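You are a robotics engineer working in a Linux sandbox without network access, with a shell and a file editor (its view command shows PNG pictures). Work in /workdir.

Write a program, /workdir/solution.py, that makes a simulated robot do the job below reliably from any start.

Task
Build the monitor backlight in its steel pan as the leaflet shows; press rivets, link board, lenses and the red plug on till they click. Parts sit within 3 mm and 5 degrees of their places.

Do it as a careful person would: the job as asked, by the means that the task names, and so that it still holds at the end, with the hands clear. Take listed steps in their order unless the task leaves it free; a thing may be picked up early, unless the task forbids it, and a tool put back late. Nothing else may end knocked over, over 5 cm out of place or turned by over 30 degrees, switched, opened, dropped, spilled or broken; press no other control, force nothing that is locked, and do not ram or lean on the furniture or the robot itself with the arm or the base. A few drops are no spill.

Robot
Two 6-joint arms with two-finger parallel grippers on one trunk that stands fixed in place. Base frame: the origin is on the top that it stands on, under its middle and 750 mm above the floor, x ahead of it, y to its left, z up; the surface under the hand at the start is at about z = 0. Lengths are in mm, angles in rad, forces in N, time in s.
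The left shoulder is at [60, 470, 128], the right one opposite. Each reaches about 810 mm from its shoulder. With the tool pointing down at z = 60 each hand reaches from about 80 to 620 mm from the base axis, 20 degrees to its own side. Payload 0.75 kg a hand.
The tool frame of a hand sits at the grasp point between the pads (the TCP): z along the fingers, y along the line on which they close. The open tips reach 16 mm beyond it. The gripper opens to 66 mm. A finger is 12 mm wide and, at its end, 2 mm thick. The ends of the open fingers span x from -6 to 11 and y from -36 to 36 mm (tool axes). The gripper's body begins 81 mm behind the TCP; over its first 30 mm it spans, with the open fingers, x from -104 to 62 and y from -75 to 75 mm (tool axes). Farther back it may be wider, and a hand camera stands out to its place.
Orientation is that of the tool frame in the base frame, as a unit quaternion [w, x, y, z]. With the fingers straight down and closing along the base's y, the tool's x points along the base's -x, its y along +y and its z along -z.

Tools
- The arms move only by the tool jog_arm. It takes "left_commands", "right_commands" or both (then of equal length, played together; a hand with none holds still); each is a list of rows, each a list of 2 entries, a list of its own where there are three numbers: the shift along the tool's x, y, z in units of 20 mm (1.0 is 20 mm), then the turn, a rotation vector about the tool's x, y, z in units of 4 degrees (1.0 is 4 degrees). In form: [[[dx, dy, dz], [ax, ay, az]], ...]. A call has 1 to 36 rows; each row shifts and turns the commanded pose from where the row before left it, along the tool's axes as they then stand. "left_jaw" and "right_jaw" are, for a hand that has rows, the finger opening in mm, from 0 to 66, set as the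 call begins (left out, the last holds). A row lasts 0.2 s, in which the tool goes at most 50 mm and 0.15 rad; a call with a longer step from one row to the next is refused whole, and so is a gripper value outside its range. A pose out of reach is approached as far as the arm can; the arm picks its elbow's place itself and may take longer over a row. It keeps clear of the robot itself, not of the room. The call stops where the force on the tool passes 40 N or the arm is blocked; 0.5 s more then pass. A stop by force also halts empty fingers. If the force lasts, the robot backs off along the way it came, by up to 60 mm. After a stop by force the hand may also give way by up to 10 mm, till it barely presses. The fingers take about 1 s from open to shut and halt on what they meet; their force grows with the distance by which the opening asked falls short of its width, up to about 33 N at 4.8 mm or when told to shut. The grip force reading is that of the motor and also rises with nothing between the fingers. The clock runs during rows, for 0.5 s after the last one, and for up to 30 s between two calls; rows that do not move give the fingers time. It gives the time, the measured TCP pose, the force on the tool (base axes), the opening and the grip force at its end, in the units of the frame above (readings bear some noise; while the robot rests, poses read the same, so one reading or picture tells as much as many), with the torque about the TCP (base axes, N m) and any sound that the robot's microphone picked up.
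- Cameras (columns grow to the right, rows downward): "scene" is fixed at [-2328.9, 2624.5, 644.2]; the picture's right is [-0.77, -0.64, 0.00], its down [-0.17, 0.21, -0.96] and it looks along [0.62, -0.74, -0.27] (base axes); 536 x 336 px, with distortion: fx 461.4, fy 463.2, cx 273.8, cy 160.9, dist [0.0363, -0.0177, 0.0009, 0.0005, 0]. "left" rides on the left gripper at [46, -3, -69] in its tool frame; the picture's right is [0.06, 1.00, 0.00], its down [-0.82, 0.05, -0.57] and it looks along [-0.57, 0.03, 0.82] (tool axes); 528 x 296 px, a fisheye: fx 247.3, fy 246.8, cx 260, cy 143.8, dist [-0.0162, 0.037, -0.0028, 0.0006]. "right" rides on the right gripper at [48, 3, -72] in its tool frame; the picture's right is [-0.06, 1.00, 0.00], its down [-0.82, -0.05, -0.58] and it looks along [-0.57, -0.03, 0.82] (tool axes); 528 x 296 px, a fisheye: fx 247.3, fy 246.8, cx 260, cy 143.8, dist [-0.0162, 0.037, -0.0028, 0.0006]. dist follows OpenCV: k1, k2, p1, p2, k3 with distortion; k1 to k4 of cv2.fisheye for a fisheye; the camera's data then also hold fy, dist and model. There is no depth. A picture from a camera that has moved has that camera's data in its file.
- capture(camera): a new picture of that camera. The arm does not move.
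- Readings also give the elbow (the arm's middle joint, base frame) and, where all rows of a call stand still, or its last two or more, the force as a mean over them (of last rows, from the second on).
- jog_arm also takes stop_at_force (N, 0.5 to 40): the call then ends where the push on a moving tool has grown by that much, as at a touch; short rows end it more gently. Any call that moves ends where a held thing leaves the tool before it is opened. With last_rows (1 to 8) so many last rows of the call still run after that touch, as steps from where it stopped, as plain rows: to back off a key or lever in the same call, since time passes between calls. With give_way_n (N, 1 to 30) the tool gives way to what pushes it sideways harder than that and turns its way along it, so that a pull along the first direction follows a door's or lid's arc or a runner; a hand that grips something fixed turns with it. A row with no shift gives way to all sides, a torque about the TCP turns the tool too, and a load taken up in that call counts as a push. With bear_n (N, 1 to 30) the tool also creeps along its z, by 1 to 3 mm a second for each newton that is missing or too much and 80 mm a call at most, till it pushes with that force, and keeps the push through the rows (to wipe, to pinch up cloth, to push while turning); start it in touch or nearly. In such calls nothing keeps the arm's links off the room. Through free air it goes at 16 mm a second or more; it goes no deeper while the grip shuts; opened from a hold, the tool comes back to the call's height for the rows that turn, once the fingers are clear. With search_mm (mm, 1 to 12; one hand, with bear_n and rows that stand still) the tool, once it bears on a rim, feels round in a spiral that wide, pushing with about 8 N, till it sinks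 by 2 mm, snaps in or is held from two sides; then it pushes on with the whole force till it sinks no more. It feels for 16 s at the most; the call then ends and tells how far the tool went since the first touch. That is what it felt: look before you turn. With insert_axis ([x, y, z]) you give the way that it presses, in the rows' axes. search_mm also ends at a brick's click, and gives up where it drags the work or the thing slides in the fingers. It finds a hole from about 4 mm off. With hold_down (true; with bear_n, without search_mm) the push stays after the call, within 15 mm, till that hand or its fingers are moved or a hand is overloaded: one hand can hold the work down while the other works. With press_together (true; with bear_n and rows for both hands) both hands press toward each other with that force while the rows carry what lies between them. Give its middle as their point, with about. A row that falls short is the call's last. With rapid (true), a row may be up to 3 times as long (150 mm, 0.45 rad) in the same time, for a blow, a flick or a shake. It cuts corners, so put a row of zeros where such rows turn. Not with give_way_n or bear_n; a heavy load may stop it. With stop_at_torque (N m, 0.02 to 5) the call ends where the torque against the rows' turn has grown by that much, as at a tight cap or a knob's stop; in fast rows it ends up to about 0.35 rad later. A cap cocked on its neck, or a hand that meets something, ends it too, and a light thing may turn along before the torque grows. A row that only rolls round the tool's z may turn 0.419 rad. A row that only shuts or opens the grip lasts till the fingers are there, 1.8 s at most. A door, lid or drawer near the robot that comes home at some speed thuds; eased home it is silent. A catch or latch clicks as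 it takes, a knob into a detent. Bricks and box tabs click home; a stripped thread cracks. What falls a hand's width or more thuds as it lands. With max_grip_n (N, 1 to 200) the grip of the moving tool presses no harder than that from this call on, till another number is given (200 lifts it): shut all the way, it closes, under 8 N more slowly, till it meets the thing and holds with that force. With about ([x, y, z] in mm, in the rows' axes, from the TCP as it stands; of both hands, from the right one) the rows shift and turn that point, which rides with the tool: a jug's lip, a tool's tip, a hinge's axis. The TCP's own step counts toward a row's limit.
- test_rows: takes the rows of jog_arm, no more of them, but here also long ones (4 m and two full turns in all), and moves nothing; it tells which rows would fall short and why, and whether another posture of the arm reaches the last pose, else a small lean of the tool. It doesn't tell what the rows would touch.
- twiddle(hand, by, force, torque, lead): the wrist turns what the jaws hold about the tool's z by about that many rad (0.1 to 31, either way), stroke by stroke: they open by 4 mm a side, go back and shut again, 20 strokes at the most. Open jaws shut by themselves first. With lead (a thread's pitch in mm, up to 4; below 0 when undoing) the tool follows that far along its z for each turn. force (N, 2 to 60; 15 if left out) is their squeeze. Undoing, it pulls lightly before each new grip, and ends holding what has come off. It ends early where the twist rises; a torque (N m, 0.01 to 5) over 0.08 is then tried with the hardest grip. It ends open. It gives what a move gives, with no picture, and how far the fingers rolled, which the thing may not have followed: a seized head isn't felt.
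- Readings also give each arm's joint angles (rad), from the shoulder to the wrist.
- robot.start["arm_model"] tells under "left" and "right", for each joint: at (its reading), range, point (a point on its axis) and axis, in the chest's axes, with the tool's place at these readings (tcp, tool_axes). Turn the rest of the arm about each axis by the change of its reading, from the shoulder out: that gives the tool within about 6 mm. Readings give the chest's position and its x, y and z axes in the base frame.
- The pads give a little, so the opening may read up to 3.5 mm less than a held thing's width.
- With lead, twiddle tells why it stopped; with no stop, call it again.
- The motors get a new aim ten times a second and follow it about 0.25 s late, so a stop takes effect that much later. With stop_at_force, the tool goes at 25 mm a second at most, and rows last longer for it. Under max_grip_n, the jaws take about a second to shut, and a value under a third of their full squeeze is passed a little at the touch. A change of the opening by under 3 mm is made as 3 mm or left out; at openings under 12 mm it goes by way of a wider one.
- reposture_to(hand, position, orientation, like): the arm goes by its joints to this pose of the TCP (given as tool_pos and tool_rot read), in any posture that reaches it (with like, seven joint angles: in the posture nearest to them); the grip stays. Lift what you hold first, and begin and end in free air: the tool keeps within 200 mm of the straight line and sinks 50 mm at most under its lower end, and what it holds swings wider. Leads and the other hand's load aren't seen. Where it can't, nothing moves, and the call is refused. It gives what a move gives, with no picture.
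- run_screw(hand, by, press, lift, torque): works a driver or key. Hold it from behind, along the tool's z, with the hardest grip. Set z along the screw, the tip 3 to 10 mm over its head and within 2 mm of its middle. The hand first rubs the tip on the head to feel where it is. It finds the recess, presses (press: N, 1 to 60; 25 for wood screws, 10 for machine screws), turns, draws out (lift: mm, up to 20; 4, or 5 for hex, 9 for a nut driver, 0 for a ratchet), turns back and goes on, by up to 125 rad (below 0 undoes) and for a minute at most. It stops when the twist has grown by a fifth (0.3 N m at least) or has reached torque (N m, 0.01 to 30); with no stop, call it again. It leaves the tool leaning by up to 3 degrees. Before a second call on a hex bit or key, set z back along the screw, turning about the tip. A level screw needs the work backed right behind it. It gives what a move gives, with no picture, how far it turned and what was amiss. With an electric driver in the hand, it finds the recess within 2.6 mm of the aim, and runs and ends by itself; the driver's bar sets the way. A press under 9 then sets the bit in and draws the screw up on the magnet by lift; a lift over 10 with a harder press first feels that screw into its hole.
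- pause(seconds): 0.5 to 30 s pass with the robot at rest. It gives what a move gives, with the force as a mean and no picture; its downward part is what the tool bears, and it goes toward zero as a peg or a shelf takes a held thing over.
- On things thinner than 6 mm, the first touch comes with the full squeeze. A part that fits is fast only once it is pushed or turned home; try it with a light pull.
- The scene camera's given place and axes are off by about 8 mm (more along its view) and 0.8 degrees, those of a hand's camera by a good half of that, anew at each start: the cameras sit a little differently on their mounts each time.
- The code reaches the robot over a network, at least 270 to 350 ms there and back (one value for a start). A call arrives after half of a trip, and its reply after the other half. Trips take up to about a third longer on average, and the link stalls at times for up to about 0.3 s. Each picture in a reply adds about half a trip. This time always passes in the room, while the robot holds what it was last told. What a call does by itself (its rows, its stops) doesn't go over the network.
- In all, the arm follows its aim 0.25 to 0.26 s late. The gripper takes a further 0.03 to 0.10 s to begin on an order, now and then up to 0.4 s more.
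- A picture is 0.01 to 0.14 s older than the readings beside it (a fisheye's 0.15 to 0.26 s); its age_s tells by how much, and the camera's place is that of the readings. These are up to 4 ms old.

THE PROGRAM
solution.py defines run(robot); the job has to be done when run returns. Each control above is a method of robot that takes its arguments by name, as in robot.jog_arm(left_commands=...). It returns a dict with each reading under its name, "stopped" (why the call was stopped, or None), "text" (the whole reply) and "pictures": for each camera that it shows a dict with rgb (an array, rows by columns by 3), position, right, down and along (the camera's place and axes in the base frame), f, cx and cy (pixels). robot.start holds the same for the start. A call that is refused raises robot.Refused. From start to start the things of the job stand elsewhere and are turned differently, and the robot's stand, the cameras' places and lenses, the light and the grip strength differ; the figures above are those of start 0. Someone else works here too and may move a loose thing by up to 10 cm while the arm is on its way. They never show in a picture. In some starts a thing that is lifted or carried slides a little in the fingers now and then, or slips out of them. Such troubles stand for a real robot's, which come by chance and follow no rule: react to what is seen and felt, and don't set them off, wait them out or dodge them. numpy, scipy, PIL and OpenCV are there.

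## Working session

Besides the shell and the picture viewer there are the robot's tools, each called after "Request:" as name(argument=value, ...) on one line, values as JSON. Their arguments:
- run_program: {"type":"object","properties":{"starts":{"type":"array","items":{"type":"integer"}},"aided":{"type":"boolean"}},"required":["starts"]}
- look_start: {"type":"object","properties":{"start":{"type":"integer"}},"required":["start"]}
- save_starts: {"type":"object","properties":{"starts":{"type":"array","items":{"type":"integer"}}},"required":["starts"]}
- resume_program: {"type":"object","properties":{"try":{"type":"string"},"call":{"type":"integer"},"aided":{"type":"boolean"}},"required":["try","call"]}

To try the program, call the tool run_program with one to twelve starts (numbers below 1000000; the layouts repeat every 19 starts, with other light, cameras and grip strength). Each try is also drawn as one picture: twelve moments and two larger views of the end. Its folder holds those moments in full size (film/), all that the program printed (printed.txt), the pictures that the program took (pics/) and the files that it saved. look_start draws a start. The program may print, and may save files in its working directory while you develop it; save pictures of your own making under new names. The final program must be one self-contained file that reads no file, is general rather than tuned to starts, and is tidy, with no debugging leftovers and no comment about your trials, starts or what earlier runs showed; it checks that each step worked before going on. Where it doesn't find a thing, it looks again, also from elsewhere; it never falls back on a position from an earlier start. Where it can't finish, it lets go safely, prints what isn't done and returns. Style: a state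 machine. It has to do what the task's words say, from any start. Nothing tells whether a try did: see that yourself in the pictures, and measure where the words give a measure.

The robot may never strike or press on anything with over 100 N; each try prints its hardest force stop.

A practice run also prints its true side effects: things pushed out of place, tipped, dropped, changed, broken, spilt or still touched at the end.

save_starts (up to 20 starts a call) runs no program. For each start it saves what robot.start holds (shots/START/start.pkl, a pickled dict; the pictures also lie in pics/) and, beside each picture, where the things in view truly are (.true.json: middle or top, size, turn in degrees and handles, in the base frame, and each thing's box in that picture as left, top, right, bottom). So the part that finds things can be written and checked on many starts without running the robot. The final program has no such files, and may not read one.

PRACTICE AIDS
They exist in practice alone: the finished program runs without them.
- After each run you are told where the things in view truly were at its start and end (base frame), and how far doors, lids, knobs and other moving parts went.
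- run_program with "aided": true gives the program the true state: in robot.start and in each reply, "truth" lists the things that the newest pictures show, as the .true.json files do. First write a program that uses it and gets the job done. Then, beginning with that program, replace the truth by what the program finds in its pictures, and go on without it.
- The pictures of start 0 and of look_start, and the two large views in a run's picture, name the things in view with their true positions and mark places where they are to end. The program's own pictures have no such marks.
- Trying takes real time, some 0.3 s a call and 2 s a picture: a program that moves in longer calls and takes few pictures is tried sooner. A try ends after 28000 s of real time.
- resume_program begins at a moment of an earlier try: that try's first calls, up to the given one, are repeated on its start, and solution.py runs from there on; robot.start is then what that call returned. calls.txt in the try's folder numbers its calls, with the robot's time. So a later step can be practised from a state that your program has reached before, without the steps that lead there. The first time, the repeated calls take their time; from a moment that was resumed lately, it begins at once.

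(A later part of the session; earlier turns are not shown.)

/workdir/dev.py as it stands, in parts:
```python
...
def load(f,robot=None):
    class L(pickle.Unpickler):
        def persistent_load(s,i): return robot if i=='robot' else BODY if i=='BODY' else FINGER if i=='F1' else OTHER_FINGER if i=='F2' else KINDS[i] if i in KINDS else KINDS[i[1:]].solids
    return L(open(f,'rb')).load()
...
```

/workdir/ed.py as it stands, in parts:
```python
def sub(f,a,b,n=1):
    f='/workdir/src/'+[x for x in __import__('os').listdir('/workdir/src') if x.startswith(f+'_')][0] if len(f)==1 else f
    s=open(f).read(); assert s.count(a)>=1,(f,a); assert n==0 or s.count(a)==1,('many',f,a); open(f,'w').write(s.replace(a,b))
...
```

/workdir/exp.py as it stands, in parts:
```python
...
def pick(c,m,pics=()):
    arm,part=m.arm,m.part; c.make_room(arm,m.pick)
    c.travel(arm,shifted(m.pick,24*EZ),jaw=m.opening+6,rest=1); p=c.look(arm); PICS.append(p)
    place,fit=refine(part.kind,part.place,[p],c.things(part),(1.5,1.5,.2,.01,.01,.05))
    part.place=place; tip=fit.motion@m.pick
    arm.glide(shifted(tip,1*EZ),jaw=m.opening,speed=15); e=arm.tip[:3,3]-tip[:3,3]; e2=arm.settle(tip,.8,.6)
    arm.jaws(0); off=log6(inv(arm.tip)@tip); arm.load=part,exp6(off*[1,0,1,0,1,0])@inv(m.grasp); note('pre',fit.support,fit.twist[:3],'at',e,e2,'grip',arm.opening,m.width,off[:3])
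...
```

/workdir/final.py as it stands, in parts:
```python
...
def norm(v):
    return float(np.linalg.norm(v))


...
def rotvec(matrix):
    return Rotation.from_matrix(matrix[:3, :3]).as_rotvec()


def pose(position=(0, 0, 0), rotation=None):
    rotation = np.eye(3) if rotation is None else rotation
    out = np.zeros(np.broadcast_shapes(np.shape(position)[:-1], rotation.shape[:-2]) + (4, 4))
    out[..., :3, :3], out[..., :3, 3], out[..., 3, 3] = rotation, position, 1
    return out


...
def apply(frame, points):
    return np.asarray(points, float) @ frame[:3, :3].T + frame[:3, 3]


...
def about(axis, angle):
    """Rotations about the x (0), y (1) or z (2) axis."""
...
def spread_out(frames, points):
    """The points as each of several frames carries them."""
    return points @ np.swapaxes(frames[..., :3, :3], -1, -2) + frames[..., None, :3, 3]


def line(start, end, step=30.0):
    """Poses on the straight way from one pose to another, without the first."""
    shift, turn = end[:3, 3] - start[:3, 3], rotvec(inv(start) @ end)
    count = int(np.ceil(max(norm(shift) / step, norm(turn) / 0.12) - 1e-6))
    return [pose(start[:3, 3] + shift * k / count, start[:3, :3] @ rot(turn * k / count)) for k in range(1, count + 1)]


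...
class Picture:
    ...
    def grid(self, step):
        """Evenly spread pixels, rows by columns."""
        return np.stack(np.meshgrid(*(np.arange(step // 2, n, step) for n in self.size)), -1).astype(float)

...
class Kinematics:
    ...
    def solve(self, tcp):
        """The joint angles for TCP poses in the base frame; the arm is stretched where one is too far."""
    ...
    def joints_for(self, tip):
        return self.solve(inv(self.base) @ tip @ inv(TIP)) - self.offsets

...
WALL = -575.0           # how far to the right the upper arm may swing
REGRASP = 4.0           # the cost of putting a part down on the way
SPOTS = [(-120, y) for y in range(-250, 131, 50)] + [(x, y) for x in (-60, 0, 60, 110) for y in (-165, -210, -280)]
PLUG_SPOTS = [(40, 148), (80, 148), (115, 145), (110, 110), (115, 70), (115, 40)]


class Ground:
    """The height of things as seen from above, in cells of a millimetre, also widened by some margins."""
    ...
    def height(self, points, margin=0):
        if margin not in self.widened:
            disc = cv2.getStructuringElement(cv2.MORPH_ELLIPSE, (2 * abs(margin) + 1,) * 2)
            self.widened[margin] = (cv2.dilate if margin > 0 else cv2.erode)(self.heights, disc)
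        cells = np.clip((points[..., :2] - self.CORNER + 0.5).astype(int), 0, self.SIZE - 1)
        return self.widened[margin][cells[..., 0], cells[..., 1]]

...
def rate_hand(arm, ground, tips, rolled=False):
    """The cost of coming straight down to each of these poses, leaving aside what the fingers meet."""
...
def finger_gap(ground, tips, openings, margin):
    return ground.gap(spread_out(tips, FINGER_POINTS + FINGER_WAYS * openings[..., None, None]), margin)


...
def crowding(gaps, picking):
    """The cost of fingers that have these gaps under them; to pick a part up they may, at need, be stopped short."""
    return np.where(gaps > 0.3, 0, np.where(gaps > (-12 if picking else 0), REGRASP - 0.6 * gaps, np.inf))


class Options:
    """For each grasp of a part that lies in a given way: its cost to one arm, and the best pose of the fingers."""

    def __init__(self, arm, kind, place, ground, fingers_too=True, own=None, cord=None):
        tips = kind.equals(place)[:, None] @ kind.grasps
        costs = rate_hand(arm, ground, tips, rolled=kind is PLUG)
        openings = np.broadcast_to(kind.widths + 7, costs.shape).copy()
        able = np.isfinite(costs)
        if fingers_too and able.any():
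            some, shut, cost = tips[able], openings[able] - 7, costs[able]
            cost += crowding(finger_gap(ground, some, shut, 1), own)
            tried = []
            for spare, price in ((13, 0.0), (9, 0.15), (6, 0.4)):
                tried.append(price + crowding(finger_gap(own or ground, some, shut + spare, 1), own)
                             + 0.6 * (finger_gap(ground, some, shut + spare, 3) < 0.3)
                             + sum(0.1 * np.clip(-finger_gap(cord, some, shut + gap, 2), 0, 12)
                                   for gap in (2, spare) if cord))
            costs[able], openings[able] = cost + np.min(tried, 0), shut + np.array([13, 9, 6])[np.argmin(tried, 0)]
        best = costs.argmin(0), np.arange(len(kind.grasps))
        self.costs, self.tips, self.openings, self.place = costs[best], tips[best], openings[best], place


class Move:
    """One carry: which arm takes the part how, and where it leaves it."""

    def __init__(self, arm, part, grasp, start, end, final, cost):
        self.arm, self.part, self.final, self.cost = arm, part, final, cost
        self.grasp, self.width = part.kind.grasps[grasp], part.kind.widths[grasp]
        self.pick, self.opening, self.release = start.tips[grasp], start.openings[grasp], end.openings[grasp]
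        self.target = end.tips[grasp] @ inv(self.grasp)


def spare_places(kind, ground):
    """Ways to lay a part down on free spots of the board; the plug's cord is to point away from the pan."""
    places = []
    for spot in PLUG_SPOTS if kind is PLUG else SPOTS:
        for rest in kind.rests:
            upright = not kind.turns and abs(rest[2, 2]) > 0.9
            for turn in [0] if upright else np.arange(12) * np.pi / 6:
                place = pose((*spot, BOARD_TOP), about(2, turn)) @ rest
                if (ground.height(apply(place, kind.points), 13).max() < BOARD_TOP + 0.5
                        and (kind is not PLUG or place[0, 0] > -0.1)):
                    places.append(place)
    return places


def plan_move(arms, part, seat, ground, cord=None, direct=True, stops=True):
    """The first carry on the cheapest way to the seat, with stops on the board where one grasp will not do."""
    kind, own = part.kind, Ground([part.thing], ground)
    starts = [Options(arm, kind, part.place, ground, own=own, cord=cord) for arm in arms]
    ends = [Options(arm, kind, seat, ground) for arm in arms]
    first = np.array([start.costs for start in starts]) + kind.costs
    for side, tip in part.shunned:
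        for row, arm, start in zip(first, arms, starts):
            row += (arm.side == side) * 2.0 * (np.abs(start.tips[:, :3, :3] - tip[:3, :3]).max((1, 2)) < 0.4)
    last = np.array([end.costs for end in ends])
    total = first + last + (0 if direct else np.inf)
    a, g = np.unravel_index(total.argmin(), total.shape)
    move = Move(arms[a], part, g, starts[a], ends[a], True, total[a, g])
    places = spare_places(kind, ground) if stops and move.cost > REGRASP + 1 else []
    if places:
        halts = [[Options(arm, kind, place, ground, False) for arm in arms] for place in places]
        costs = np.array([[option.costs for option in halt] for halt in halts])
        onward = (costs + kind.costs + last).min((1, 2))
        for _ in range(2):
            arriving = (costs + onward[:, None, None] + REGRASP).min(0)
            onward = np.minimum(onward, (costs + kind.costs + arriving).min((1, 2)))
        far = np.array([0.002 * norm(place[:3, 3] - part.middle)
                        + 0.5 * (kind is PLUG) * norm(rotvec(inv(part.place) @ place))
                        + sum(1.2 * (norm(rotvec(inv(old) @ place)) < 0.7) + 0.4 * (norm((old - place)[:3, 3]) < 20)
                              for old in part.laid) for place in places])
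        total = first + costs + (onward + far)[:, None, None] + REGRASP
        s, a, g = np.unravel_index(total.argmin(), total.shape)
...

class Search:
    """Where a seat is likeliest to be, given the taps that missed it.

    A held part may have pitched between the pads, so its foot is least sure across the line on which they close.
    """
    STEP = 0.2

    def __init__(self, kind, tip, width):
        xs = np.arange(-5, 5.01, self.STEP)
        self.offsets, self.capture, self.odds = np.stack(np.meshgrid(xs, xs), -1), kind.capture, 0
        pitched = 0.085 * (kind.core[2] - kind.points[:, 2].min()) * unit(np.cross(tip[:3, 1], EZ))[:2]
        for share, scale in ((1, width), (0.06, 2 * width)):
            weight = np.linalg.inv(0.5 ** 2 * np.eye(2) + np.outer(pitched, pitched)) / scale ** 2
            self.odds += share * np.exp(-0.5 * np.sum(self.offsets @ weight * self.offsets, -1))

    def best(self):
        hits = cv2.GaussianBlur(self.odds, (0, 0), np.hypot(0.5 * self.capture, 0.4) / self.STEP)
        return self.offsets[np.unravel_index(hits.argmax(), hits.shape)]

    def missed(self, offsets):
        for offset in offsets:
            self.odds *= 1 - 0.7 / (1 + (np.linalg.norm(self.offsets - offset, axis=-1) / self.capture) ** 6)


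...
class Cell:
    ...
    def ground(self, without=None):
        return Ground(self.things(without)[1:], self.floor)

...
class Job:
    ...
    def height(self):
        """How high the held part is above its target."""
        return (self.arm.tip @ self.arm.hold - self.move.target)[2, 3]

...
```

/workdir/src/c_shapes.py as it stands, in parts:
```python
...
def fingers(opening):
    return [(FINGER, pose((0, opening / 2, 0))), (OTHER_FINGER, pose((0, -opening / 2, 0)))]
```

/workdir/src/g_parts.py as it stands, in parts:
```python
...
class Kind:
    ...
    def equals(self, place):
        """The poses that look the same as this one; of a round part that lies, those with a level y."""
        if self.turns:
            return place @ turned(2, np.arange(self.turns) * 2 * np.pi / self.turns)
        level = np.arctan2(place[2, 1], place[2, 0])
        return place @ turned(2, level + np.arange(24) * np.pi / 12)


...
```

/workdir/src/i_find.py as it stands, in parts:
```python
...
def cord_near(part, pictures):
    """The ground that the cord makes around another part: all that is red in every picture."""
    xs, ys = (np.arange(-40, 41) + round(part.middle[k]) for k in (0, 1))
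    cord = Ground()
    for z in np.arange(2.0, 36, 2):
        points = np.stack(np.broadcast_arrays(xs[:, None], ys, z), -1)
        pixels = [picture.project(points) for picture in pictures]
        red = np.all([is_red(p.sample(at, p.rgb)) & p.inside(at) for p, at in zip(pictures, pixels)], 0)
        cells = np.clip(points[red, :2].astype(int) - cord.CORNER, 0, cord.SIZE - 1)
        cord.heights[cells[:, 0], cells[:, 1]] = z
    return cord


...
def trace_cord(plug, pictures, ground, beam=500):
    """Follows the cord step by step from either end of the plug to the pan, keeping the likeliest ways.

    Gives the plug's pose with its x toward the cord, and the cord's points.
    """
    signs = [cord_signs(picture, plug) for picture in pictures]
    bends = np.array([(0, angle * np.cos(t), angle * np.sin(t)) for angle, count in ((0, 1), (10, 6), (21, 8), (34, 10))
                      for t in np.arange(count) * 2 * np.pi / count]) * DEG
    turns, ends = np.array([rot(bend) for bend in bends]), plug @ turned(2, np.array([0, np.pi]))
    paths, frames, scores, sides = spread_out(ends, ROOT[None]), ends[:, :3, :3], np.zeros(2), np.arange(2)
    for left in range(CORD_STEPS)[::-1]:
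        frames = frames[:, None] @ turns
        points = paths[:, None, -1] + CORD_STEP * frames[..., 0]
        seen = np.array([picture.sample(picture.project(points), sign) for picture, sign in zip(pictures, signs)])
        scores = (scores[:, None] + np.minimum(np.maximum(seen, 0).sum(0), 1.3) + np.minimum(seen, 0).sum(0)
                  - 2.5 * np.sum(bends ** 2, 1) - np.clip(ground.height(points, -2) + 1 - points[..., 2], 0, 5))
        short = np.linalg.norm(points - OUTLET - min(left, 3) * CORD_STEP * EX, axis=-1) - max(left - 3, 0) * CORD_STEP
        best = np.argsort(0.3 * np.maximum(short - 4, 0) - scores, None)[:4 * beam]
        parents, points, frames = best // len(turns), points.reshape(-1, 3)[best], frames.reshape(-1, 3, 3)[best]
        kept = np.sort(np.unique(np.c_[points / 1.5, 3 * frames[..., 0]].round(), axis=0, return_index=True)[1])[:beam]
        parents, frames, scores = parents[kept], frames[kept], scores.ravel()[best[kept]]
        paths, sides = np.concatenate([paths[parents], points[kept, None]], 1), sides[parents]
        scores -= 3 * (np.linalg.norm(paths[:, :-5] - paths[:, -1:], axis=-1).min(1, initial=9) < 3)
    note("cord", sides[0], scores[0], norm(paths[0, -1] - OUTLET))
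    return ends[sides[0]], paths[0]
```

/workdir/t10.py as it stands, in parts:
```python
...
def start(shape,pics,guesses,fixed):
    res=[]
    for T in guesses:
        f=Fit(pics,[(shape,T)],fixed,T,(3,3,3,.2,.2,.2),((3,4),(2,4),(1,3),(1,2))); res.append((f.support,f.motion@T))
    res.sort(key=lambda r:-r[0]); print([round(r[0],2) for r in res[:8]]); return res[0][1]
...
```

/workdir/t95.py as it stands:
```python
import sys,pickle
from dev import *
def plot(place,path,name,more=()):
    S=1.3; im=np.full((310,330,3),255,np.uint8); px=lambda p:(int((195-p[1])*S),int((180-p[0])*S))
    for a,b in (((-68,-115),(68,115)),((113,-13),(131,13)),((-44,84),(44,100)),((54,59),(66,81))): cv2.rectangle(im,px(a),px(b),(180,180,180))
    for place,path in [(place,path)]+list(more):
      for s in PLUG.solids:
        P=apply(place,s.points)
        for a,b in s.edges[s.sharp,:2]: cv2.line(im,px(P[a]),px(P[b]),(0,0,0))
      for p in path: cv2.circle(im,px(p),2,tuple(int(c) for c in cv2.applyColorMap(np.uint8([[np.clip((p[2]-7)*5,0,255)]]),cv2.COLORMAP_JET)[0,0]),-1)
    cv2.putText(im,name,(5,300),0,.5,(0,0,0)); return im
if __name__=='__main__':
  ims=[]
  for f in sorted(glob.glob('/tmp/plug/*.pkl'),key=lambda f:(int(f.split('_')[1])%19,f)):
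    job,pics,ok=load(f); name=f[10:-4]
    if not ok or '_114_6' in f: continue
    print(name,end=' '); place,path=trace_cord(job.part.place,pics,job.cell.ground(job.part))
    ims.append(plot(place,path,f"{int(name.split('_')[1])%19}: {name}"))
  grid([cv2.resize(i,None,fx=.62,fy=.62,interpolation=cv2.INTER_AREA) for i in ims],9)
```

```bash
cd /workdir && ls /tmp/plug | tr '\n' ' '; echo; cat ed.py; cat t90.py; cat stub.py; sed -n 1,200p dev.py | head -130
```

```text
031_100_943.pkl 031_101_558.pkl 031_102_540.pkl 031_103_733.pkl 031_106_458.pkl 031_106_499.pkl 031_106_539.pkl 031_106_567.pkl 031_107_602.pkl 031_107_641.pkl 031_107_662.pkl 031_107_683.pkl 031_107_704.pkl 031_107_742.pkl 031_95_641.pkl 031_95_687.pkl 031_95_732.pkl 031_96_602.pkl 031_97_549.pkl 031_97_587.pkl 031_98_46.pkl 031_98_506.pkl 031_98_73.pkl 031_99_563.pkl 032_108_473.pkl 032_109_46.pkl 032_109_593.pkl 032_109_73.pkl 032_110_550.pkl 032_111_499.pkl 032_112_46.pkl 032_112_714.pkl 032_112_76.pkl 032_112_834.pkl 032_112_840.pkl 032_112_877.pkl 032_113_578.pkl 032_113_611.pkl 032_114_567.pkl 032_114_604.pkl 032_114_610.pkl 032_114_616.pkl 032_114_622.pkl 032_114_628.pkl 032_119_507.pkl 032_119_560.pkl 032_122_477.pkl 032_122_524.pkl 032_122_550.pkl 032_123_483.pkl 032_124_630.pkl 032_126_500.pkl 032_126_545.pkl 032_126_566.pkl 032_126_584.pkl 032_126_596.pkl 032_126_632.pkl 
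def sub(f,a,b,n=1):
    f='/workdir/src/'+[x for x in __import__('os').listdir('/workdir/src') if x.startswith(f+'_')][0] if len(f)==1 else f
    s=open(f).read(); assert s.count(a)>=1,(f,a); assert n==0 or s.count(a)==1,('many',f,a); open(f,'w').write(s.replace(a,b))
def between(f,a,b,new):
    f='/workdir/src/'+[x for x in __import__('os').listdir('/workdir/src') if x.startswith(f+'_')][0] if len(f)==1 else f
    s=open(f).read(); i=s.index(a); j=s.index(b,i) if b else len(s); open(f,'w').write(s[:i]+new+s[j:])
# cache the pictures of every plug inspection: /tmp/plug/{run}_{start}_{n}.pkl
import sys,re,io,contextlib
from dev import *
os.makedirs('/tmp/plug',exist_ok=True)
for d in sorted(glob.glob('/workdir/runs/03[12]_start*')):
    log=open(d+'/log.txt').read()
    for n in [int(x) for x in re.findall(r'^INSPECT plug n=(\d+)',log,re.M)][:6]:
        f=f'/tmp/plug/{d.split("/")[-1][:3]}_{d.split("start")[1]}_{n}.pkl'
        if os.path.exists(f): continue
        try:
            with contextlib.redirect_stdout(io.StringIO()):
                WHERE[0]=d; robot=Spy(Replay(d,n),n); job,st=load(f'{d}/ck{n}_INSPECT.pkl',robot)
                pics=job.cell.close_views(job.part,(0,0,40,-40)[job.visits[State.INSPECT]%4])
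                ok=job.cell.find_again(job.part,pics)
            save((job,pics,ok),f); print(f[10:],int(d.split("start")[1])%19,ok,job.part.middle.round(0),job.part.place[:3,0].round(2),job.part.place[:3,2].round(2),flush=True)
        except Exception as e: print(f,'ERR',repr(e)[:80])
import os,sys; os.environ['OPENBLAS_NUM_THREADS']='1'; sys.path.insert(0,'/workdir')
from dev import *
def run(robot):
    harness(robot)
import sys; sys.path.insert(0,'/workdir/src'); sys.path.insert(0,'/workdir')
import glob,os,importlib
globals().update({k:v for k,v in vars(importlib.import_module(os.path.basename(sorted(glob.glob('/workdir/src/[a-z]_*.py'))[-1])[:-3])).items() if not k.startswith('__')})
import pickle,time,io
np.set_printoptions(suppress=True,linewidth=190,precision=2)
KINDS={k.name:k for k in (PAN,BAR,RIVET,LINK,LENS,PLUG)}; KINDS['bar']=BAR
class Spy:
    """counts and records calls, reports sounds and stops"""
    def __init__(s,robot,n=0,record=False):
        s._r=robot; s.n=n; s.start=robot.start; s.Refused=robot.Refused; s.truth=robot.start.get('truth'); s.clock=0; s.rec=open('replies.pkl','wb') if record else None; s.events=[]
    def __getattr__(s,name):
        def f(**k):
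            try: r=getattr(s._r,name)(**k)
            except s.Refused as e: print('   REFUSED',name,e); s.events.append(f'refused@{s.n}'); raise
            s.n+=1
            if name!='capture': s.clock=r.get('clock')
            if r.get('truth'): s.truth=r['truth']
            if s.rec:
                d=dict(r); d['pictures']={c:{**p,'rgb':cv2.imencode('.png',np.asarray(p['rgb']))[1]} for c,p in (r.get('pictures') or {}).items()}; pickle.dump((s.n,name,k,d),s.rec); s.rec.flush()
            ex={k:v for k,v in r.items() if not k.startswith(('left','right','chest')) and k not in('stopped','text','clock','pictures','taken','truth') and v}
            if ex or r['stopped']:
                print(f'   [call {s.n}]',r['stopped'] or '',ex or '')
                if r['stopped'] or ex!={'heard':'snap'}: s.events.append(f"{str(r['stopped'] or ex.get('heard') or ex)[:28]}@{s.n}")
            return r
        return f
@__import__("functools").lru_cache(1)
def replies(d):
    h=open(d+'/replies.pkl','rb'); out=[]
    while True:
        try: out.append(pickle.load(h))
        except Exception: return out
class Replay:
    class Refused(Exception): pass
    def __init__(s,d,n): s.R=[e for e in replies(d) if e[0]>n]; s.start={}
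    def __getattr__(s,name):
        def f(**k):
            while True:
                n,nm,_,r=s.R.pop(0)
                if nm==name: break
                print('   (replay skips',n,nm,')')
            return {**r,"pictures":{c:{**p,"rgb":cv2.imdecode(p["rgb"],1)} for c,p in r["pictures"].items()}}
        return f
class Dumper(pickle.Pickler):
    def persistent_id(s,o):
        if isinstance(o,Spy): return 'robot'
        if isinstance(o,Kind): return o.name
        if o is BODY: return 'BODY'
        if o is FINGER: return 'F1'
        if o is OTHER_FINGER: return 'F2'
        for k in KINDS.values():
            if o is k.solids: return 'S'+k.name
    def reducer_override(s,o):
        if type(o) is Picture:
            d=dict(vars(o)); d.pop('yuv'); d['rgb']=d['rgb'].astype(np.float16); return _pic,(),d,None,None,_setpic
        if type(o) is Ground:
            import zlib; return _ground,(zlib.compress(o.heights.tobytes(),1),)
        return NotImplemented
def _pic(): return Picture.__new__(Picture)
def _setpic(p,d): p.hiding=[]; p.__dict__.update(d); p.rgb=p.rgb.astype(np.float32); p.tint(1)
def _ground(b):
    import zlib; g=Ground(); g.heights=np.frombuffer(zlib.decompress(b),np.float32).reshape(g.SIZE).copy(); return g
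def save(o,f): 
    with open(f,'wb') as h: Dumper(h).dump(o)
def load(f,robot=None):
    class L(pickle.Unpickler):
        def persistent_load(s,i): return robot if i=='robot' else BODY if i=='BODY' else FINGER if i=='F1' else OTHER_FINGER if i=='F2' else KINDS[i] if i in KINDS else KINDS[i[1:]].solids
    return L(open(f,'rb')).load()
def mark(cell,o=None):
    n=cell.link.robot.n; save(cell if o is None else o,f'at{n}.pkl'); print(f'== call {n} t={cell.link.robot.clock}')
def layout(s):
    import lay
    T=lay.things(s%19); O=np.array([t['centre'] for t in T if 'pan' in t['name']][0],float); O[2]=0
    return [(k,np.array(t['centre'])-O,t) for t in T for k,n in ((RIVET,'rivet'),(LINK,'link'),(LENS,'lens'),(PLUG,'plug')) if n in t['name']]
def show(arm,tag='',ref=None):
    t=arm.tip; print(tag,(t[:3,3]-(0 if ref is None else ref[:3,3])).round(2),'w',arm.opening,'F',arm.reading('wrist_force'))
def crop(p,centre,half=40,scale=6,gain=1.0,things=None,gamma=1.0):
    u,v=p.project(np.array(centre,float)); hx,hy=(half,half) if np.isscalar(half) else half
    M=np.array([[scale,0,(hx-u)*scale],[0,scale,(hy-v)*scale]],float)
    im=cv2.warpAffine(p.rgb[...,::-1].copy(),M,(int(2*hx*scale),int(2*hy*scale)),flags=cv2.INTER_CUBIC)
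    im=np.clip(255*(np.clip(im*gain,0,255)/255)**gamma,0,255).astype(np.uint8)
    if things:
        pts=edge_points(p,things,4/scale)[0]; eye=p.frame[:3,3]
        near=cast(eye,unit(pts-eye),list(things)+p.riders())[0]; pts=pts[near*(np.linalg.norm(pts-eye,axis=1)-.6)<1]
        for x,y in p.project(pts)@M[:,:2].T+M[:,2]:
            if 0<=x<im.shape[1]-1 and 0<=y<im.shape[0]-1: im[int(round(y)),int(round(x))]=(0,255,0)
    return im
def grid(ims,cols,out='/workdir/v/a.png'):
    ims=list(ims)
    while len(ims)%cols: ims.append(ims[0]*0)
    cv2.imwrite(out,np.vstack([np.hstack(ims[i:i+cols]) for i in range(0,len(ims),cols)]))
def ortho(p,z,xs,ys,scale=5,gamma=.8,things=None):
    X,Y=np.meshgrid(np.arange(xs[1],xs[0],-1/scale),np.arange(ys[1],ys[0],-1/scale),indexing='ij')
    px=p.project(np.stack([X,Y,0*X+z],-1)); im=p.sample(px,p.rgb)[...,::-1]*p.inside(px)[...,None]
    im=np.ascontiguousarray(np.clip(255*(np.clip(im,0,255)/255)**gamma,0,255).astype(np.uint8))
    for y in np.arange(np.ceil(ys[0]/10)*10,ys[1],10):
        u=int((ys[1]-y)*scale); cv2.line(im,(u,0),(u,8),(0,0,255)); cv2.putText(im,str(int(y)),(u-10,20),0,.35,(0,0,255))
    return im
WHERE=[None]
def start_number(): return int((WHERE[0] or os.getcwd()).split('start')[-1].split('_')[0])
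def origin():
    import lay
    return np.array([t['centre'] for t in lay.things(start_number()%19) if 'pan' in t['name']][0],float)*[1,1,0]
def true_of(c,part,near=None):
    """(true middle - believed middle, true tilt, true yaw) from the newest picture's truth"""
    word={'link board':'link','light bar':'bar'}.get(part.kind.name,part.kind.name); near=part.middle if near is None else near
    T=[t for t in c.link.robot.truth or [] if word in t['name'] and 'centre' in t]
    if not T: return None
    t=min(T,key=lambda t:norm(t['centre']-origin()-near)); return t['centre']-origin()-near,t.get('tilt'),t.get('yaw')
def surveys():
    fs=glob.glob('/workdir/runs/019_start*/at41.pkl')+glob.glob('/workdir/runs/020_start*/at41.pkl')+glob.glob('/workdir/runs/027_start*/at41.pkl')
    return sorted(((int(f.split('start')[1].split('/')[0]),f) for f in fs),key=lambda e:e[0]%19)
_layout=layout
def layout(s):
    extra={9:[(LENS,np.array([106,-106,12.]),{'yaw':0}),(RIVET,np.array([94,-66,13.]),{'yaw':48})],10:[(LENS,np.array([104,-34,12.]),{'yaw':0})],15:[(RIVET,np.array([141,-118,13.]),{'yaw':13})],16:[(RIVET,np.array([95,-102,13.]),{'yaw':-9})]}
    return _layout(s)+extra.get(s%19,[])

import functools
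@functools.lru_cache(None)
def _origin(s):
    import lay
    return np.array([t['centre'] for t in lay.things(s%19) if 'pan' in t['name']][0],float)*[1,1,0]
def origin(): return _origin(start_number())
SHORT=dict(CALIBRATE='',SURVEY='S',CHOOSE='',INSPECT='i',GRASP='g',LAY='L',ALIGN='a',FIT='f',PUSH='u',LINE_UP='~',CHECK='c',PRESS='P',AUDIT='A',RECOVER='R',GIVE_UP='X',FINISH='.')
TRAIL=[]
def hook(saving=True,until=None):
    for st in State:
        def wrapped(job,st=st,f=getattr(Job,st.name.lower())):
            r=job.cell.link.robot; t0=time.process_time()
            if until and until(job,st): raise SystemExit
            if saving and st not in (State.CALIBRATE,State.SURVEY,State.CHOOSE): save((job,st),f'ck{r.n}_{st.name}.pkl')
```

```bash
cd /workdir && sed -n 130,200p dev.py; cat build.py; cat src/head.txt
```

```text
            if saving and st not in (State.CALIBRATE,State.SURVEY,State.CHOOSE): save((job,st),f'ck{r.n}_{st.name}.pkl')
            print(f"{st.name} {job.part.kind.name if job.part and st not in (State.CHOOSE,State.SURVEY) else ''} n={r.n} t={r.clock}",flush=True); TRAIL.append(SHORT[st.name])
            out=f(job)
            if st is State.CHOOSE and out is State.INSPECT: TRAIL.append(' '+{BAR:'B',RIVET:'R',LINK:'K',LENS:'L',PLUG:'P'}[job.part.kind]+':')
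            if st in (State.INSPECT,State.ALIGN,State.CHECK) and job.part:
                p=job.part; e=true_of(job.cell,p); print('    belief',p.middle.round(1),'tilt',round(np.arccos(np.clip(p.place[2,2],-1,1))/DEG),'truth',e and e[0].round(1),e and e[1],f'cpu {time.process_time()-t0:.1f}')
            if st is State.SURVEY: print('    parts',*[f"{p.kind.name[:4]}({p.middle[0]:.0f},{p.middle[1]:.0f})" for p in job.cell.parts if not p.seated],f'cpu {time.process_time()-t0:.1f}')
            return out
        setattr(Job,st.name.lower(),wrapped)
    _missed=Search.missed
    def missed(s,o): TRAIL.append('-'); return _missed(s,o)
    Search.missed=missed
def harness(robot,ck=None,until=None):
    import traceback
    out=sys.stdout; sys.stdout=open('log.txt','w'); t0=time.time(); err=''
    robot=Spy(robot,int(os.path.basename(ck)[2:].split('_')[0]) if ck else 0,True); hook(True,until)
    try:
        if ck: job,st=load(ck,robot); job.run(st)
        else: job=Job(robot); job.run()
    except SystemExit: pass
    except Exception: err=traceback.format_exc(); print(err)
    sys.stdout.close(); sys.stdout=out
    print(''.join(TRAIL),f'| {sum(bool(s.part) for s in job.seats)}/12',*robot.events,f'cpu {time.process_time():.0f} real {time.time()-t0:.0f}',err[-500:])
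def replay(ck,states=1):
    d=os.path.dirname(ck); WHERE[0]=d; n=int(os.path.basename(ck)[2:].split('_')[0]); robot=Spy(Replay(d,n),n); job,st=load(ck,robot)
    job.seen=[]; _look=Cell.look
    def look(c,a): p=_look(c,a); job.seen.append(p); return p
    Cell.look=look
    for _ in range(states): st=getattr(job,st.name.lower())(); print('->',st)
    Cell.look=_look
    return job
def case(kind,s,n): return load(glob.glob(f'/tmp/cases/{kind}_{s}_{n}_*.pkl')[0])
"""src/*.py -> final.py (copy it to solution.py for unaided tries)"""
import ast,glob,re
out=open('/workdir/src/head.txt').read()
for f in sorted(glob.glob('/workdir/src/[a-z]_*.py')):
    text=open(f).read(); lines=text.split('\n'); drop=set()
    for n in ast.walk(ast.parse(text)):
        if (isinstance(n,ast.Expr) and isinstance(n.value,ast.Call) and getattr(n.value.func,'id','')=='note'
            or isinstance(n,ast.FunctionDef) and n.name=='note' or isinstance(n,ast.ImportFrom) and n.names[0].name=='*'):
            drop|=set(range(n.lineno-1,n.end_lineno))
    out+='\n'.join(l for i,l in enumerate(lines) if i not in drop).strip('\n')+'\n\n\n'
out=out.rstrip('\n')+'\n'
open('/workdir/final.py','w').write(out); compile(out,'final','exec')
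print(len(out.split('\n')),'lines; long:',[i+1 for i,l in enumerate(out.split('\n')) if len(l)>120])
"""Builds the monitor backlight in its pan: two light bars, two rivets, the link board, six lenses, the red plug.

The hand cameras find the kit and the parts by fitting their shapes to the edges in the pictures; the same fits
calibrate the arms. A state machine (class Job, at the end) then takes one seat after the other: it looks at a part,
grasps it, measures it over its seat, feels it in, and pushes till it clicks. Lengths are in mm, forces in N.
"""
```

```bash
cd /workdir && cat > e1.py <<'EOF'
from ed import *
sub('a','''def line(start, end, step=30.0):''','''def rotations_of(vectors):
    return Rotation.from_rotvec(vectors.reshape(-1, 3)).as_matrix().reshape(*vectors.shape, 3)


def line(start, end, step=30.0):''')
between('h','class Options:','class Move:','''def arch(start, end, shares):
    """Points on the plug's way from one point to another: up over the cord's outlet, where the cord hangs free."""
    shares = np.asarray(shares)[..., None]
    bulge = APEX - (start + end) / 2
    return start + (end - start) * shares + bulge * 4 * shares * (1 - shares)


class CordNearby(Ground):
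    """The heights of the cord around another part."""

    def snags(self, tips, shut, wide):
        return sum(0.1 * np.clip(-finger_gap(self, tips, opening, 2), 0, 12) for opening in (shut + 2, wide))


class Cord:
    """The cord's points from the plug to the pan. It is soft, but springs back to its curls."""

    def __init__(self, points):
        self.points = points

    @property
    def over_pan(self):
        return bool(np.all(np.abs(self.points[:, :2]) < (52, 110), 1).any())

    def snags(self, tips, shut, wide):
        """The cost of fingers that come along their own axis and hit the cord, or get into a loop of it."""
        points = np.linspace(self.points[1:-9], self.points[2:-8], 2, endpoint=False, axis=1).reshape(-1, 3)
        x, y, z = np.moveaxis((points - tips[:, None, :3, 3]) @ tips[:, :3, :3], -1, 0)
        shut, wide, y = shut[:, None] / 2, wide[:, None] / 2, np.abs(y)
        between = (x[:, 1:] * x[:, :-1] < 0) & ((y < wide + 1 - 0.2 * z) & (z < -1))[:, 1:]
        inside = np.min([-z, 4.95 - 0.196 * z - x, 4.95 - 0.356 * z + x, y - shut, wide + 1.6 - 0.445 * z - y], 0)
        return 3.0 * (between.sum(1) % 2) + 0.5 * np.clip(inside.max(1) + 1.5, 0, 8)

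    def carried(self, start, ends, ground):
        """The cord after the plug has been carried to each of these poses, and how much more it is bent (rad).

        It is taken for a chain whose joints bend as little as they can.
        """
        links = np.diff(self.points[::-2], axis=0)
        turns = Rotation.from_matrix(ends[:, :3, :3] @ start[:3, :3].T).as_rotvec()
        bends, count = np.zeros((len(ends), *links.shape)), len(links)
        for share in np.minimum(np.arange(1, 25) / 16, 1):
            frames = rotations_of(bends)
            for k in range(1, count):
                frames[:, k] = frames[:, k - 1] @ frames[:, k]
            steps = (frames @ links[..., None])[..., 0]
            nodes = self.points[-1] + np.cumsum(steps, 1)
            axes = np.swapaxes(frames, -1, -2)
            levers = (nodes[:, :, None] - (nodes - steps)[:, None]) * np.tri(count)[..., None]
            slopes = np.cross(axes[:, None], levers[..., None, :]).reshape(len(ends), count, -1, 3)
            sunk = (ground.height(nodes, -2) + 1.5 - nodes[..., 2])[:, 2:-1]
            twist = rotations_of(share * turns) @ np.swapaxes(frames[:, -1], -1, -2)
            rows = np.concatenate([0.3 * np.swapaxes(slopes[:, -1], 1, 2), 4 * axes.reshape(len(ends), -1, 3).swapaxes(1, 2),
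                                   0.1 * slopes[:, 2:-1, :, 2] * (sunk > -0.5)[..., None]], 1)
            misses = np.c_[0.3 * (arch(self.points[0], spread_out(ends, ROOT[None])[:, 0], share) - nodes[:, -1]),
                           4 * Rotation.from_matrix(twist).as_rotvec(), 0.1 * np.maximum(sunk, 0)]
            pull = np.swapaxes(rows, 1, 2) @ misses[..., None] - bends.reshape(len(ends), -1, 1)
            bends += np.linalg.solve(np.swapaxes(rows, 1, 2) @ rows + 2 * np.eye(3 * count), pull).reshape(bends.shape)
        points = np.linspace(nodes - steps, nodes, 2, endpoint=False, axis=2).reshape(len(ends), -1, 3)
        cords = [Cord(each[::-1]) for each in np.concatenate([points, nodes[:, -1:]], 1)]
        return cords, np.sqrt(count * np.sum(bends ** 2, (1, 2)))


class Options:
    """For each grasp of a part that lies in a given way: its cost to one arm, and the best pose of the fingers."""

    def __init__(self, arm, kind, place, ground, fingers_too=True, own=None, cord=None):
        tips = kind.equals(place)[:, None] @ kind.grasps
        costs = rate_hand(arm, ground, tips, rolled=kind is PLUG)
        openings = np.broadcast_to(kind.widths + 7, costs.shape).copy()
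        able = np.isfinite(costs)
        if fingers_too and able.any():
            some, shut, cost = tips[able], openings[able] - 7, costs[able]
            cost += crowding(finger_gap(ground, some, shut, 1), own)
            tried = []
            for spare, price in ((13, 0.0), (9, 0.15), (6, 0.4)):
                tried.append(price + crowding(finger_gap(own or ground, some, shut + spare, 1), own)
                             + 0.6 * (finger_gap(ground, some, shut + spare, 3) < 0.3)
                             + (cord.snags(some, shut, shut + spare) if cord else 0))
            costs[able], openings[able] = cost + np.min(tried, 0), shut + np.array([13, 9, 6])[np.argmin(tried, 0)]
        best = costs.argmin(0), np.arange(len(kind.grasps))
        self.costs, self.tips, self.openings, self.place = costs[best], tips[best], openings[best], place


''')
sub('h','REGRASP = 4.0 ','APEX = OUTLET + (19, 0, 85)     # the highest point on the plug\'s way\nREGRASP = 4.0 ')
sub('i','    cord = Ground()\n','    cord = CordNearby()\n')
sub('i','''    Gives the plug's pose with its x toward the cord, and the cord's points.''','''    Gives the plug's pose with its x toward the cord, and the cord.''')
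sub('i','return ends[sides[0]], paths[0]','return ends[sides[0]], Cord(paths[0])')
EOF
python3 e1.py
cat > t97.py <<'EOF'
from t95 import *
ims=[]
for a,b in (('031_106_458','031_106_499'),('031_106_499','031_106_539'),('031_107_602','031_107_641'),('031_95_641','031_95_687'),('031_97_549','031_97_587'),('031_98_46','031_98_73'),('032_109_46','032_109_73'),('032_112_46','032_112_76'),('032_113_578','032_113_611'),('032_126_500','032_126_545'),('032_126_545','032_126_566'),('031_95_687','031_95_732')):
    R=[]
    for n in (a,b):
        job,pics,ok=load(f'/tmp/plug/{n}.pkl'); g=job.cell.ground(job.part); R.append(trace_cord(job.part.place,pics,g))
    t=time.time(); (c,),(bend,)=R[0][1].carried(R[0][0],R[1][0][None],g); print(a,b,bend,time.time()-t)
    ims+=[plot(R[0][0],R[0][1].points,f'{int(a.split("_")[1])%19} {a}'),plot(R[1][0],R[1][1].points,'seen'),plot(R[1][0],c.points,f'pred {bend:.1f}')]
grid([cv2.resize(i,None,fx=.62,fy=.62,interpolation=cv2.INTER_AREA) for i in ims],9)
EOF
python3 t97.py | grep -v cord
```

```text
031_106_458 031_106_499 6.275666734758234 0.0071485042572021484
031_106_499 031_106_539 5.830921264822352 0.006638288497924805
031_107_602 031_107_641 8.770327257138177 0.006951808929443359
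031_95_641 031_95_687 5.388541970825843 0.0068514347076416016
031_97_549 031_97_587 3.9135030201888488 0.0068700313568115234
031_98_46 031_98_73 5.7485680367911485 0.006831645965576172
032_109_46 032_109_73 5.687342843012579 0.006680965423583984
032_112_46 032_112_76 3.1744156218320243 0.006653785705566406
032_113_578 032_113_611 2.758940216070359 0.006720781326293945
032_126_500 032_126_545 9.111492552960701 0.006915569305419922
032_126_545 032_126_566 1.116848930478788 0.006596565246582031
031_95_687 031_95_732 1.0462628462569852 0.00676727294921875
```

View /workdir/v/a.png

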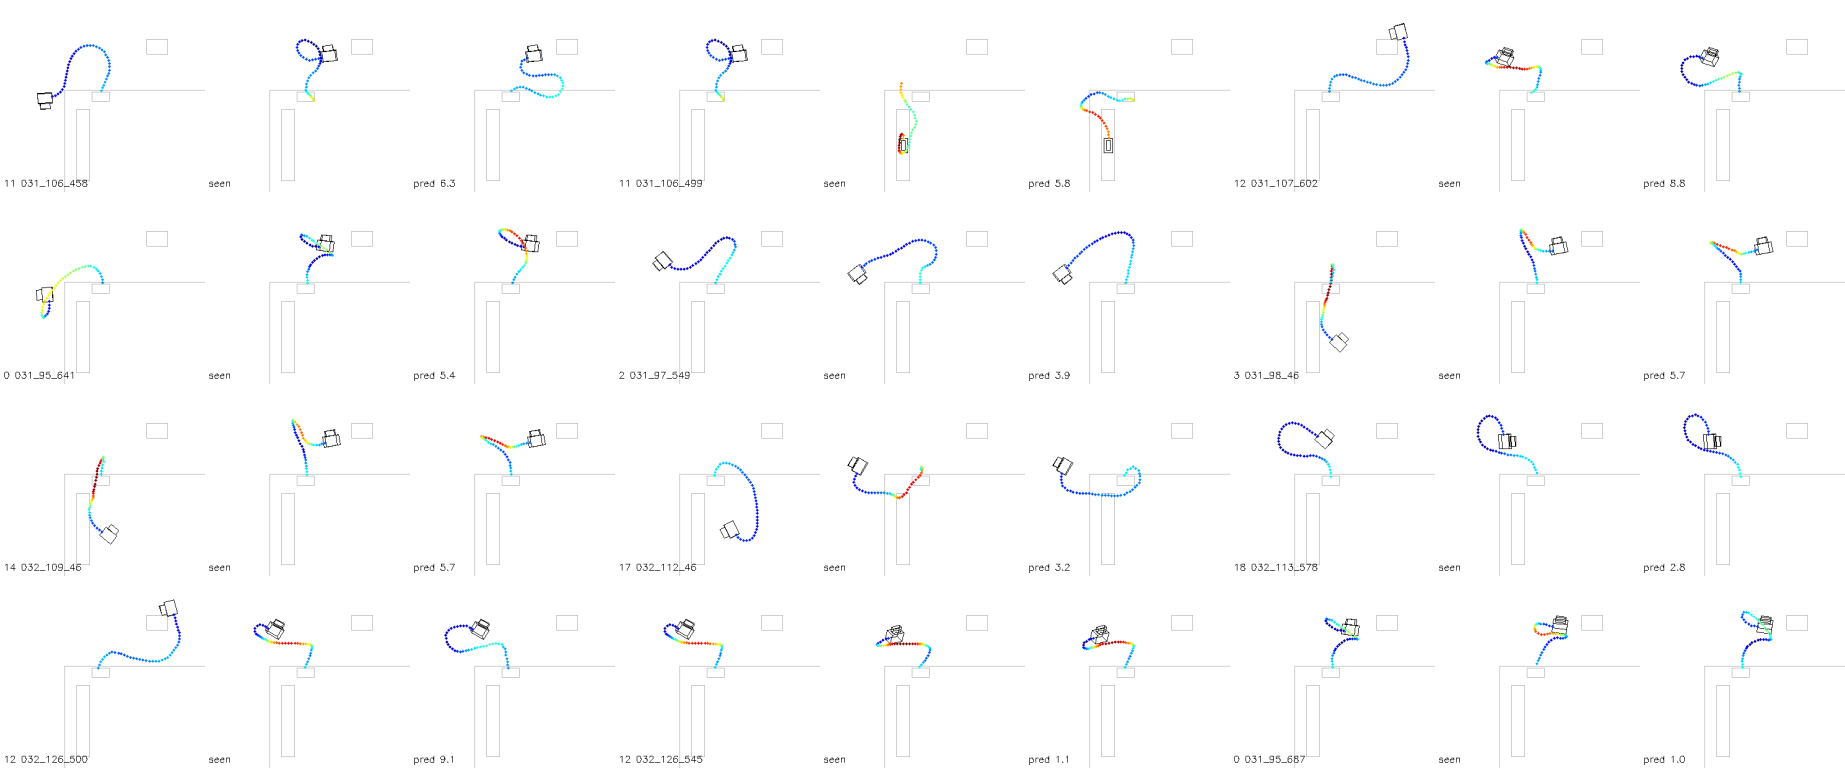

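```bash
cd /workdir && cat > e2.py <<'EOF'
from ed import *
sub('h','''PLUG_SPOTS = [(40, 148), (80, 148), (115, 145), (110, 110), (115, 70), (115, 40)]
''','''PLUG_SPOTS = [(x, y) for x in range(-20, 131, 25) for y in range(-50, 181, 22) if norm((x, y) - OUTLET[:2]) < 125]
''')
sub('h','''        self.costs, self.tips, self.openings, self.place = costs[best], tips[best], openings[best], place
''','''        self.costs, self.tips, self.openings = costs[best], tips[best], openings[best]
        q = arm.joints_for(self.tips).T
        self.winds = (q[0] - q[5] - q[3] * np.cos(q[4])) * (kind is PLUG)


def winding(starts, ends):
    """The cost to each arm of turning the plug from one place to the next, which winds its cord round the fingers."""
    turn = np.abs([start.winds - end.winds for start, end in zip(starts, ends)])
    return 0.3 * turn + 2 * np.maximum(turn - 3.6, 0)
''')
between('h','def spare_places','class Search:','''def spare_places(kind, ground):
    """Ways to lay a part down on free spots of the board."""
    places = []
    for spot in PLUG_SPOTS if kind is PLUG else SPOTS:
        for rest in kind.rests[:2] if kind is PLUG else kind.rests:
            upright = not kind.turns and abs(rest[2, 2]) > 0.9
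            for turn in [0] if upright else np.arange(12) * np.pi / 6:
                place = pose((*spot, BOARD_TOP), about(2, turn)) @ rest
                if ground.height(apply(place, kind.points), 13).max() < BOARD_TOP + 0.5:
                    places.append(place)
    return places


def plan_move(arms, part, seat, ground, cord=None, direct=True, stops=True):
    """The first carry on the cheapest way to the seat, with stops on the board where one grasp will not do."""
    kind, own = part.kind, Ground([part.thing], ground)
    starts = [Options(arm, kind, part.place, ground, own=own, cord=cord) for arm in arms]
    ends = [Options(arm, kind, seat, ground) for arm in arms]
    first = np.array([start.costs for start in starts]) + kind.costs
    for side, tip in part.shunned:
        for row, arm, start in zip(first, arms, starts):
            row += (arm.side == side) * 2.0 * (np.abs(start.tips[:, :3, :3] - tip[:3, :3]).max((1, 2)) < 0.4)
    last = np.array([end.costs for end in ends])
    total = first + last + winding(starts, ends) + (0 if direct else np.inf)
    a, g = np.unravel_index(total.argmin(), total.shape)
    move = Move(arms[a], part, g, starts[a], ends[a], True, total[a, g])
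    places = spare_places(kind, ground) if stops and move.cost > REGRASP + 1 else []
    if places:
        far = np.array([0.002 * norm(place[:3, 3] - part.middle)
                        + sum(1.2 * (norm(rotvec(inv(old) @ place)) < 0.7) + 0.4 * (norm((old - place)[:3, 3]) < 20)
                              for old in part.laid) for place in places])
        cords = [None] * len(places)
        if kind is PLUG:
            cords, bends = cord.carried(part.place, np.array(places), ground)
            far += 0.5 * bends + [3 * each.over_pan for each in cords]
        halts = [[Options(arm, kind, place, ground, kind is PLUG, cord=each) for arm in arms]
                 for place, each in zip(places, cords)]
        costs = np.array([[option.costs for option in halt] for halt in halts])
        onward = (costs + kind.costs + last + [winding(halt, ends) for halt in halts]).min((1, 2))
        for _ in range(2):
            arriving = (costs + onward[:, None, None] + REGRASP + 2 * (kind is PLUG)).min(0)
            onward = np.minimum(onward, (costs + kind.costs + arriving).min((1, 2)))
        total = first + costs + [winding(starts, halt) for halt in halts] + (onward + far)[:, None, None] + REGRASP
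        s, a, g = np.unravel_index(total.argmin(), total.shape)
        if total[s, a, g] < move.cost:
            move = Move(arms[a], part, g, starts[a], halts[s][a], False, total[s, a, g])
    return move if np.isfinite(move.cost) else None


''')
EOF
python3 e2.py
cat > t98.py <<'EOF'
from t95 import *
ims=[]
def draw(im,tip,col):
    S=1.3; px=lambda p:(int((195-p[1])*S),int((180-p[0])*S))
    cv2.arrowedLine(im,px(apply(tip,(0,0,-45))),px(tip[:3,3]),col,2)
names=sys.argv[1:] or '032_114_567 031_96_602 031_97_549 031_98_46 031_99_563 031_100_943 031_101_558 031_102_540 031_103_733 032_123_483 032_124_630 031_106_458 032_126_500 032_108_473 032_109_46 032_110_550 032_111_499 032_112_46 032_113_578'.split()
for n in names:
    job,pics,ok=load(f'/tmp/plug/{n}.pkl'); c=job.cell; part=job.part; g=c.ground(part); part.shunned=[]; part.laid=[]
    import io,contextlib
    with contextlib.redirect_stdout(io.StringIO()): part.place,cord=trace_cord(part.place,pics,g)
    wanted=job.seat.kind is PLUG; L=int(n.split("_")[1])%19
    for k in range(3):
        t=time.process_time(); m=plan_move(c.arms,part,job.seats[-1].drawn,g,cord,direct=wanted or k>0)
        if not m: print(L,'none'); break
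        lean=lambda t:round(np.arctan2(t[2,0],-t[2,2])/DEG)
        w=lambda t:(lambda q:q[0]-q[5]-q[3]*np.cos(q[4]))(m.arm.joints_for(t))
        print(L,k,m.arm.side,m.final,round(m.cost,1),lean(m.pick),lean(m.target@m.grasp),m.width,m.opening,'snag',cord.snags(m.pick[None],np.array([m.width]),np.array([m.opening])),'wind',round(w(m.target@m.grasp)-w(m.pick),1),m.target[:3,3].round(),f'{time.process_time()-t:.1f}s')
        im=plot(part.place,cord.points,f'{L}.{k} {m.arm.side[0]}'); draw(im,m.pick,(0,0,255)); draw(im,m.target@m.grasp,(0,160,0)); ims.append(im)
        if m.final: break
        (cord,),_=cord.carried(part.place,m.target[None],g); part.place=m.target
grid([cv2.resize(i,None,fx=.62,fy=.62,interpolation=cv2.INTER_AREA) for i in ims],9)
EOF
time python3 t98.py
```

```text
0 0 left False 16.1 40 40 17.8 30.8 snag [0.51] wind 0.7 [ 81. 151.  12.] 1.9s
0 1 right True 8.8 -40 50 17.8 30.8 snag [4.] wind -2.7 [-0. 92. 35.] 1.8s
1 0 left True 2.3 -51 40 17.8 30.8 snag [0.] wind -0.8 [-1. 93. 35.] 0.0s
2 0 left False 10.2 -3 0 17.8 30.8 snag [0.] wind 1.2 [131. 107.  12.] 1.9s
2 1 left True 4.1 -50 40 17.8 30.8 snag [0.45] wind 2.7 [-1. 91. 35.] 0.0s
3 0 left False 10.5 10 10 17.8 30.8 snag [0.] wind 0.8 [ 80. 145.  12.] 1.2s
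3 1 left True 3.7 -50 40 17.8 30.8 snag [0.] wind -0.3 [ 0. 92. 35.] 0.0s
4 0 left True 2.3 -50 40 17.8 30.8 snag [0.] wind -0.6 [ 0. 91. 35.] 0.0s
5 0 right True 8.0 40 -50 17.8 30.8 snag [4.] wind -2.3 [ 0. 93. 35.] 2.2s
6 0 left True 4.0 -39 50 17.8 30.8 snag [0.] wind 1.2 [-0. 92. 35.] 0.0s
7 0 right True 3.7 29 -60 17.8 30.8 snag [0.18] wind -2.2 [-0. 93. 35.] 0.0s
8 0 left True 2.6 -50 40 17.8 30.8 snag [0.] wind -0.0 [-1. 93. 35.] 0.0s
9 0 left True 5.2 -50 40 17.8 23.8 snag [0.] wind 0.5 [-0. 92. 35.] 1.8s
10 0 left True 3.1 -49 40 17.8 30.8 snag [0.] wind 0.3 [-0. 91. 35.] 0.0s
11 0 left False 11.5 -3 0 17.8 30.8 snag [0.] wind 1.6 [105. 129.  12.] 1.9s
11 1 right True 4.6 -50 40 17.8 23.8 snag [0.43] wind -3.1 [-0. 92. 35.] 0.0s
12 0 left False 10.9 11 10 17.8 30.8 snag [0.] wind 3.4 [105.  79.  12.] 1.9s
12 1 left True 2.1 -50 40 17.8 30.8 snag [0.] wind -0.2 [-0. 92. 35.] 0.0s
13 0 left True 4.4 -50 40 17.8 26.8 snag [0.] wind 1.1 [ 0. 92. 35.] 0.0s
14 0 left False 9.4 10 10 17.8 30.8 snag [0.] wind 0.9 [ 80. 145.  12.] 1.6s
14 1 left True 2.7 -40 50 17.8 30.8 snag [0.] wind -0.2 [ 0. 92. 35.] 0.0s
15 0 right True 3.4 26 -60 17.8 30.8 snag [0.] wind -2.0 [-0. 92. 35.] 0.0s
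16 0 right True 3.2 -50 40 17.8 30.8 snag [0.] wind -3.1 [ 1. 92. 35.] 0.0s
17 0 left False 13.4 1 0 17.8 30.8 snag [0.] wind 2.0 [133. 104.  12.] 1.5s
17 1 left True 5.0 -50 40 17.8 23.8 snag [0.65] wind 1.4 [ 0. 92. 35.] 0.0s
18 0 left False 8.8 -9 -10 17.8 30.8 snag [0.] wind 0.8 [105.  35.  12.] 1.9s
18 1 left True 2.7 -50 40 17.8 26.8 snag [0.11] wind -0.1 [-0. 92. 35.] 0.0s
real	0m28.892s
user	0m28.209s
sys	0m0.592s
```

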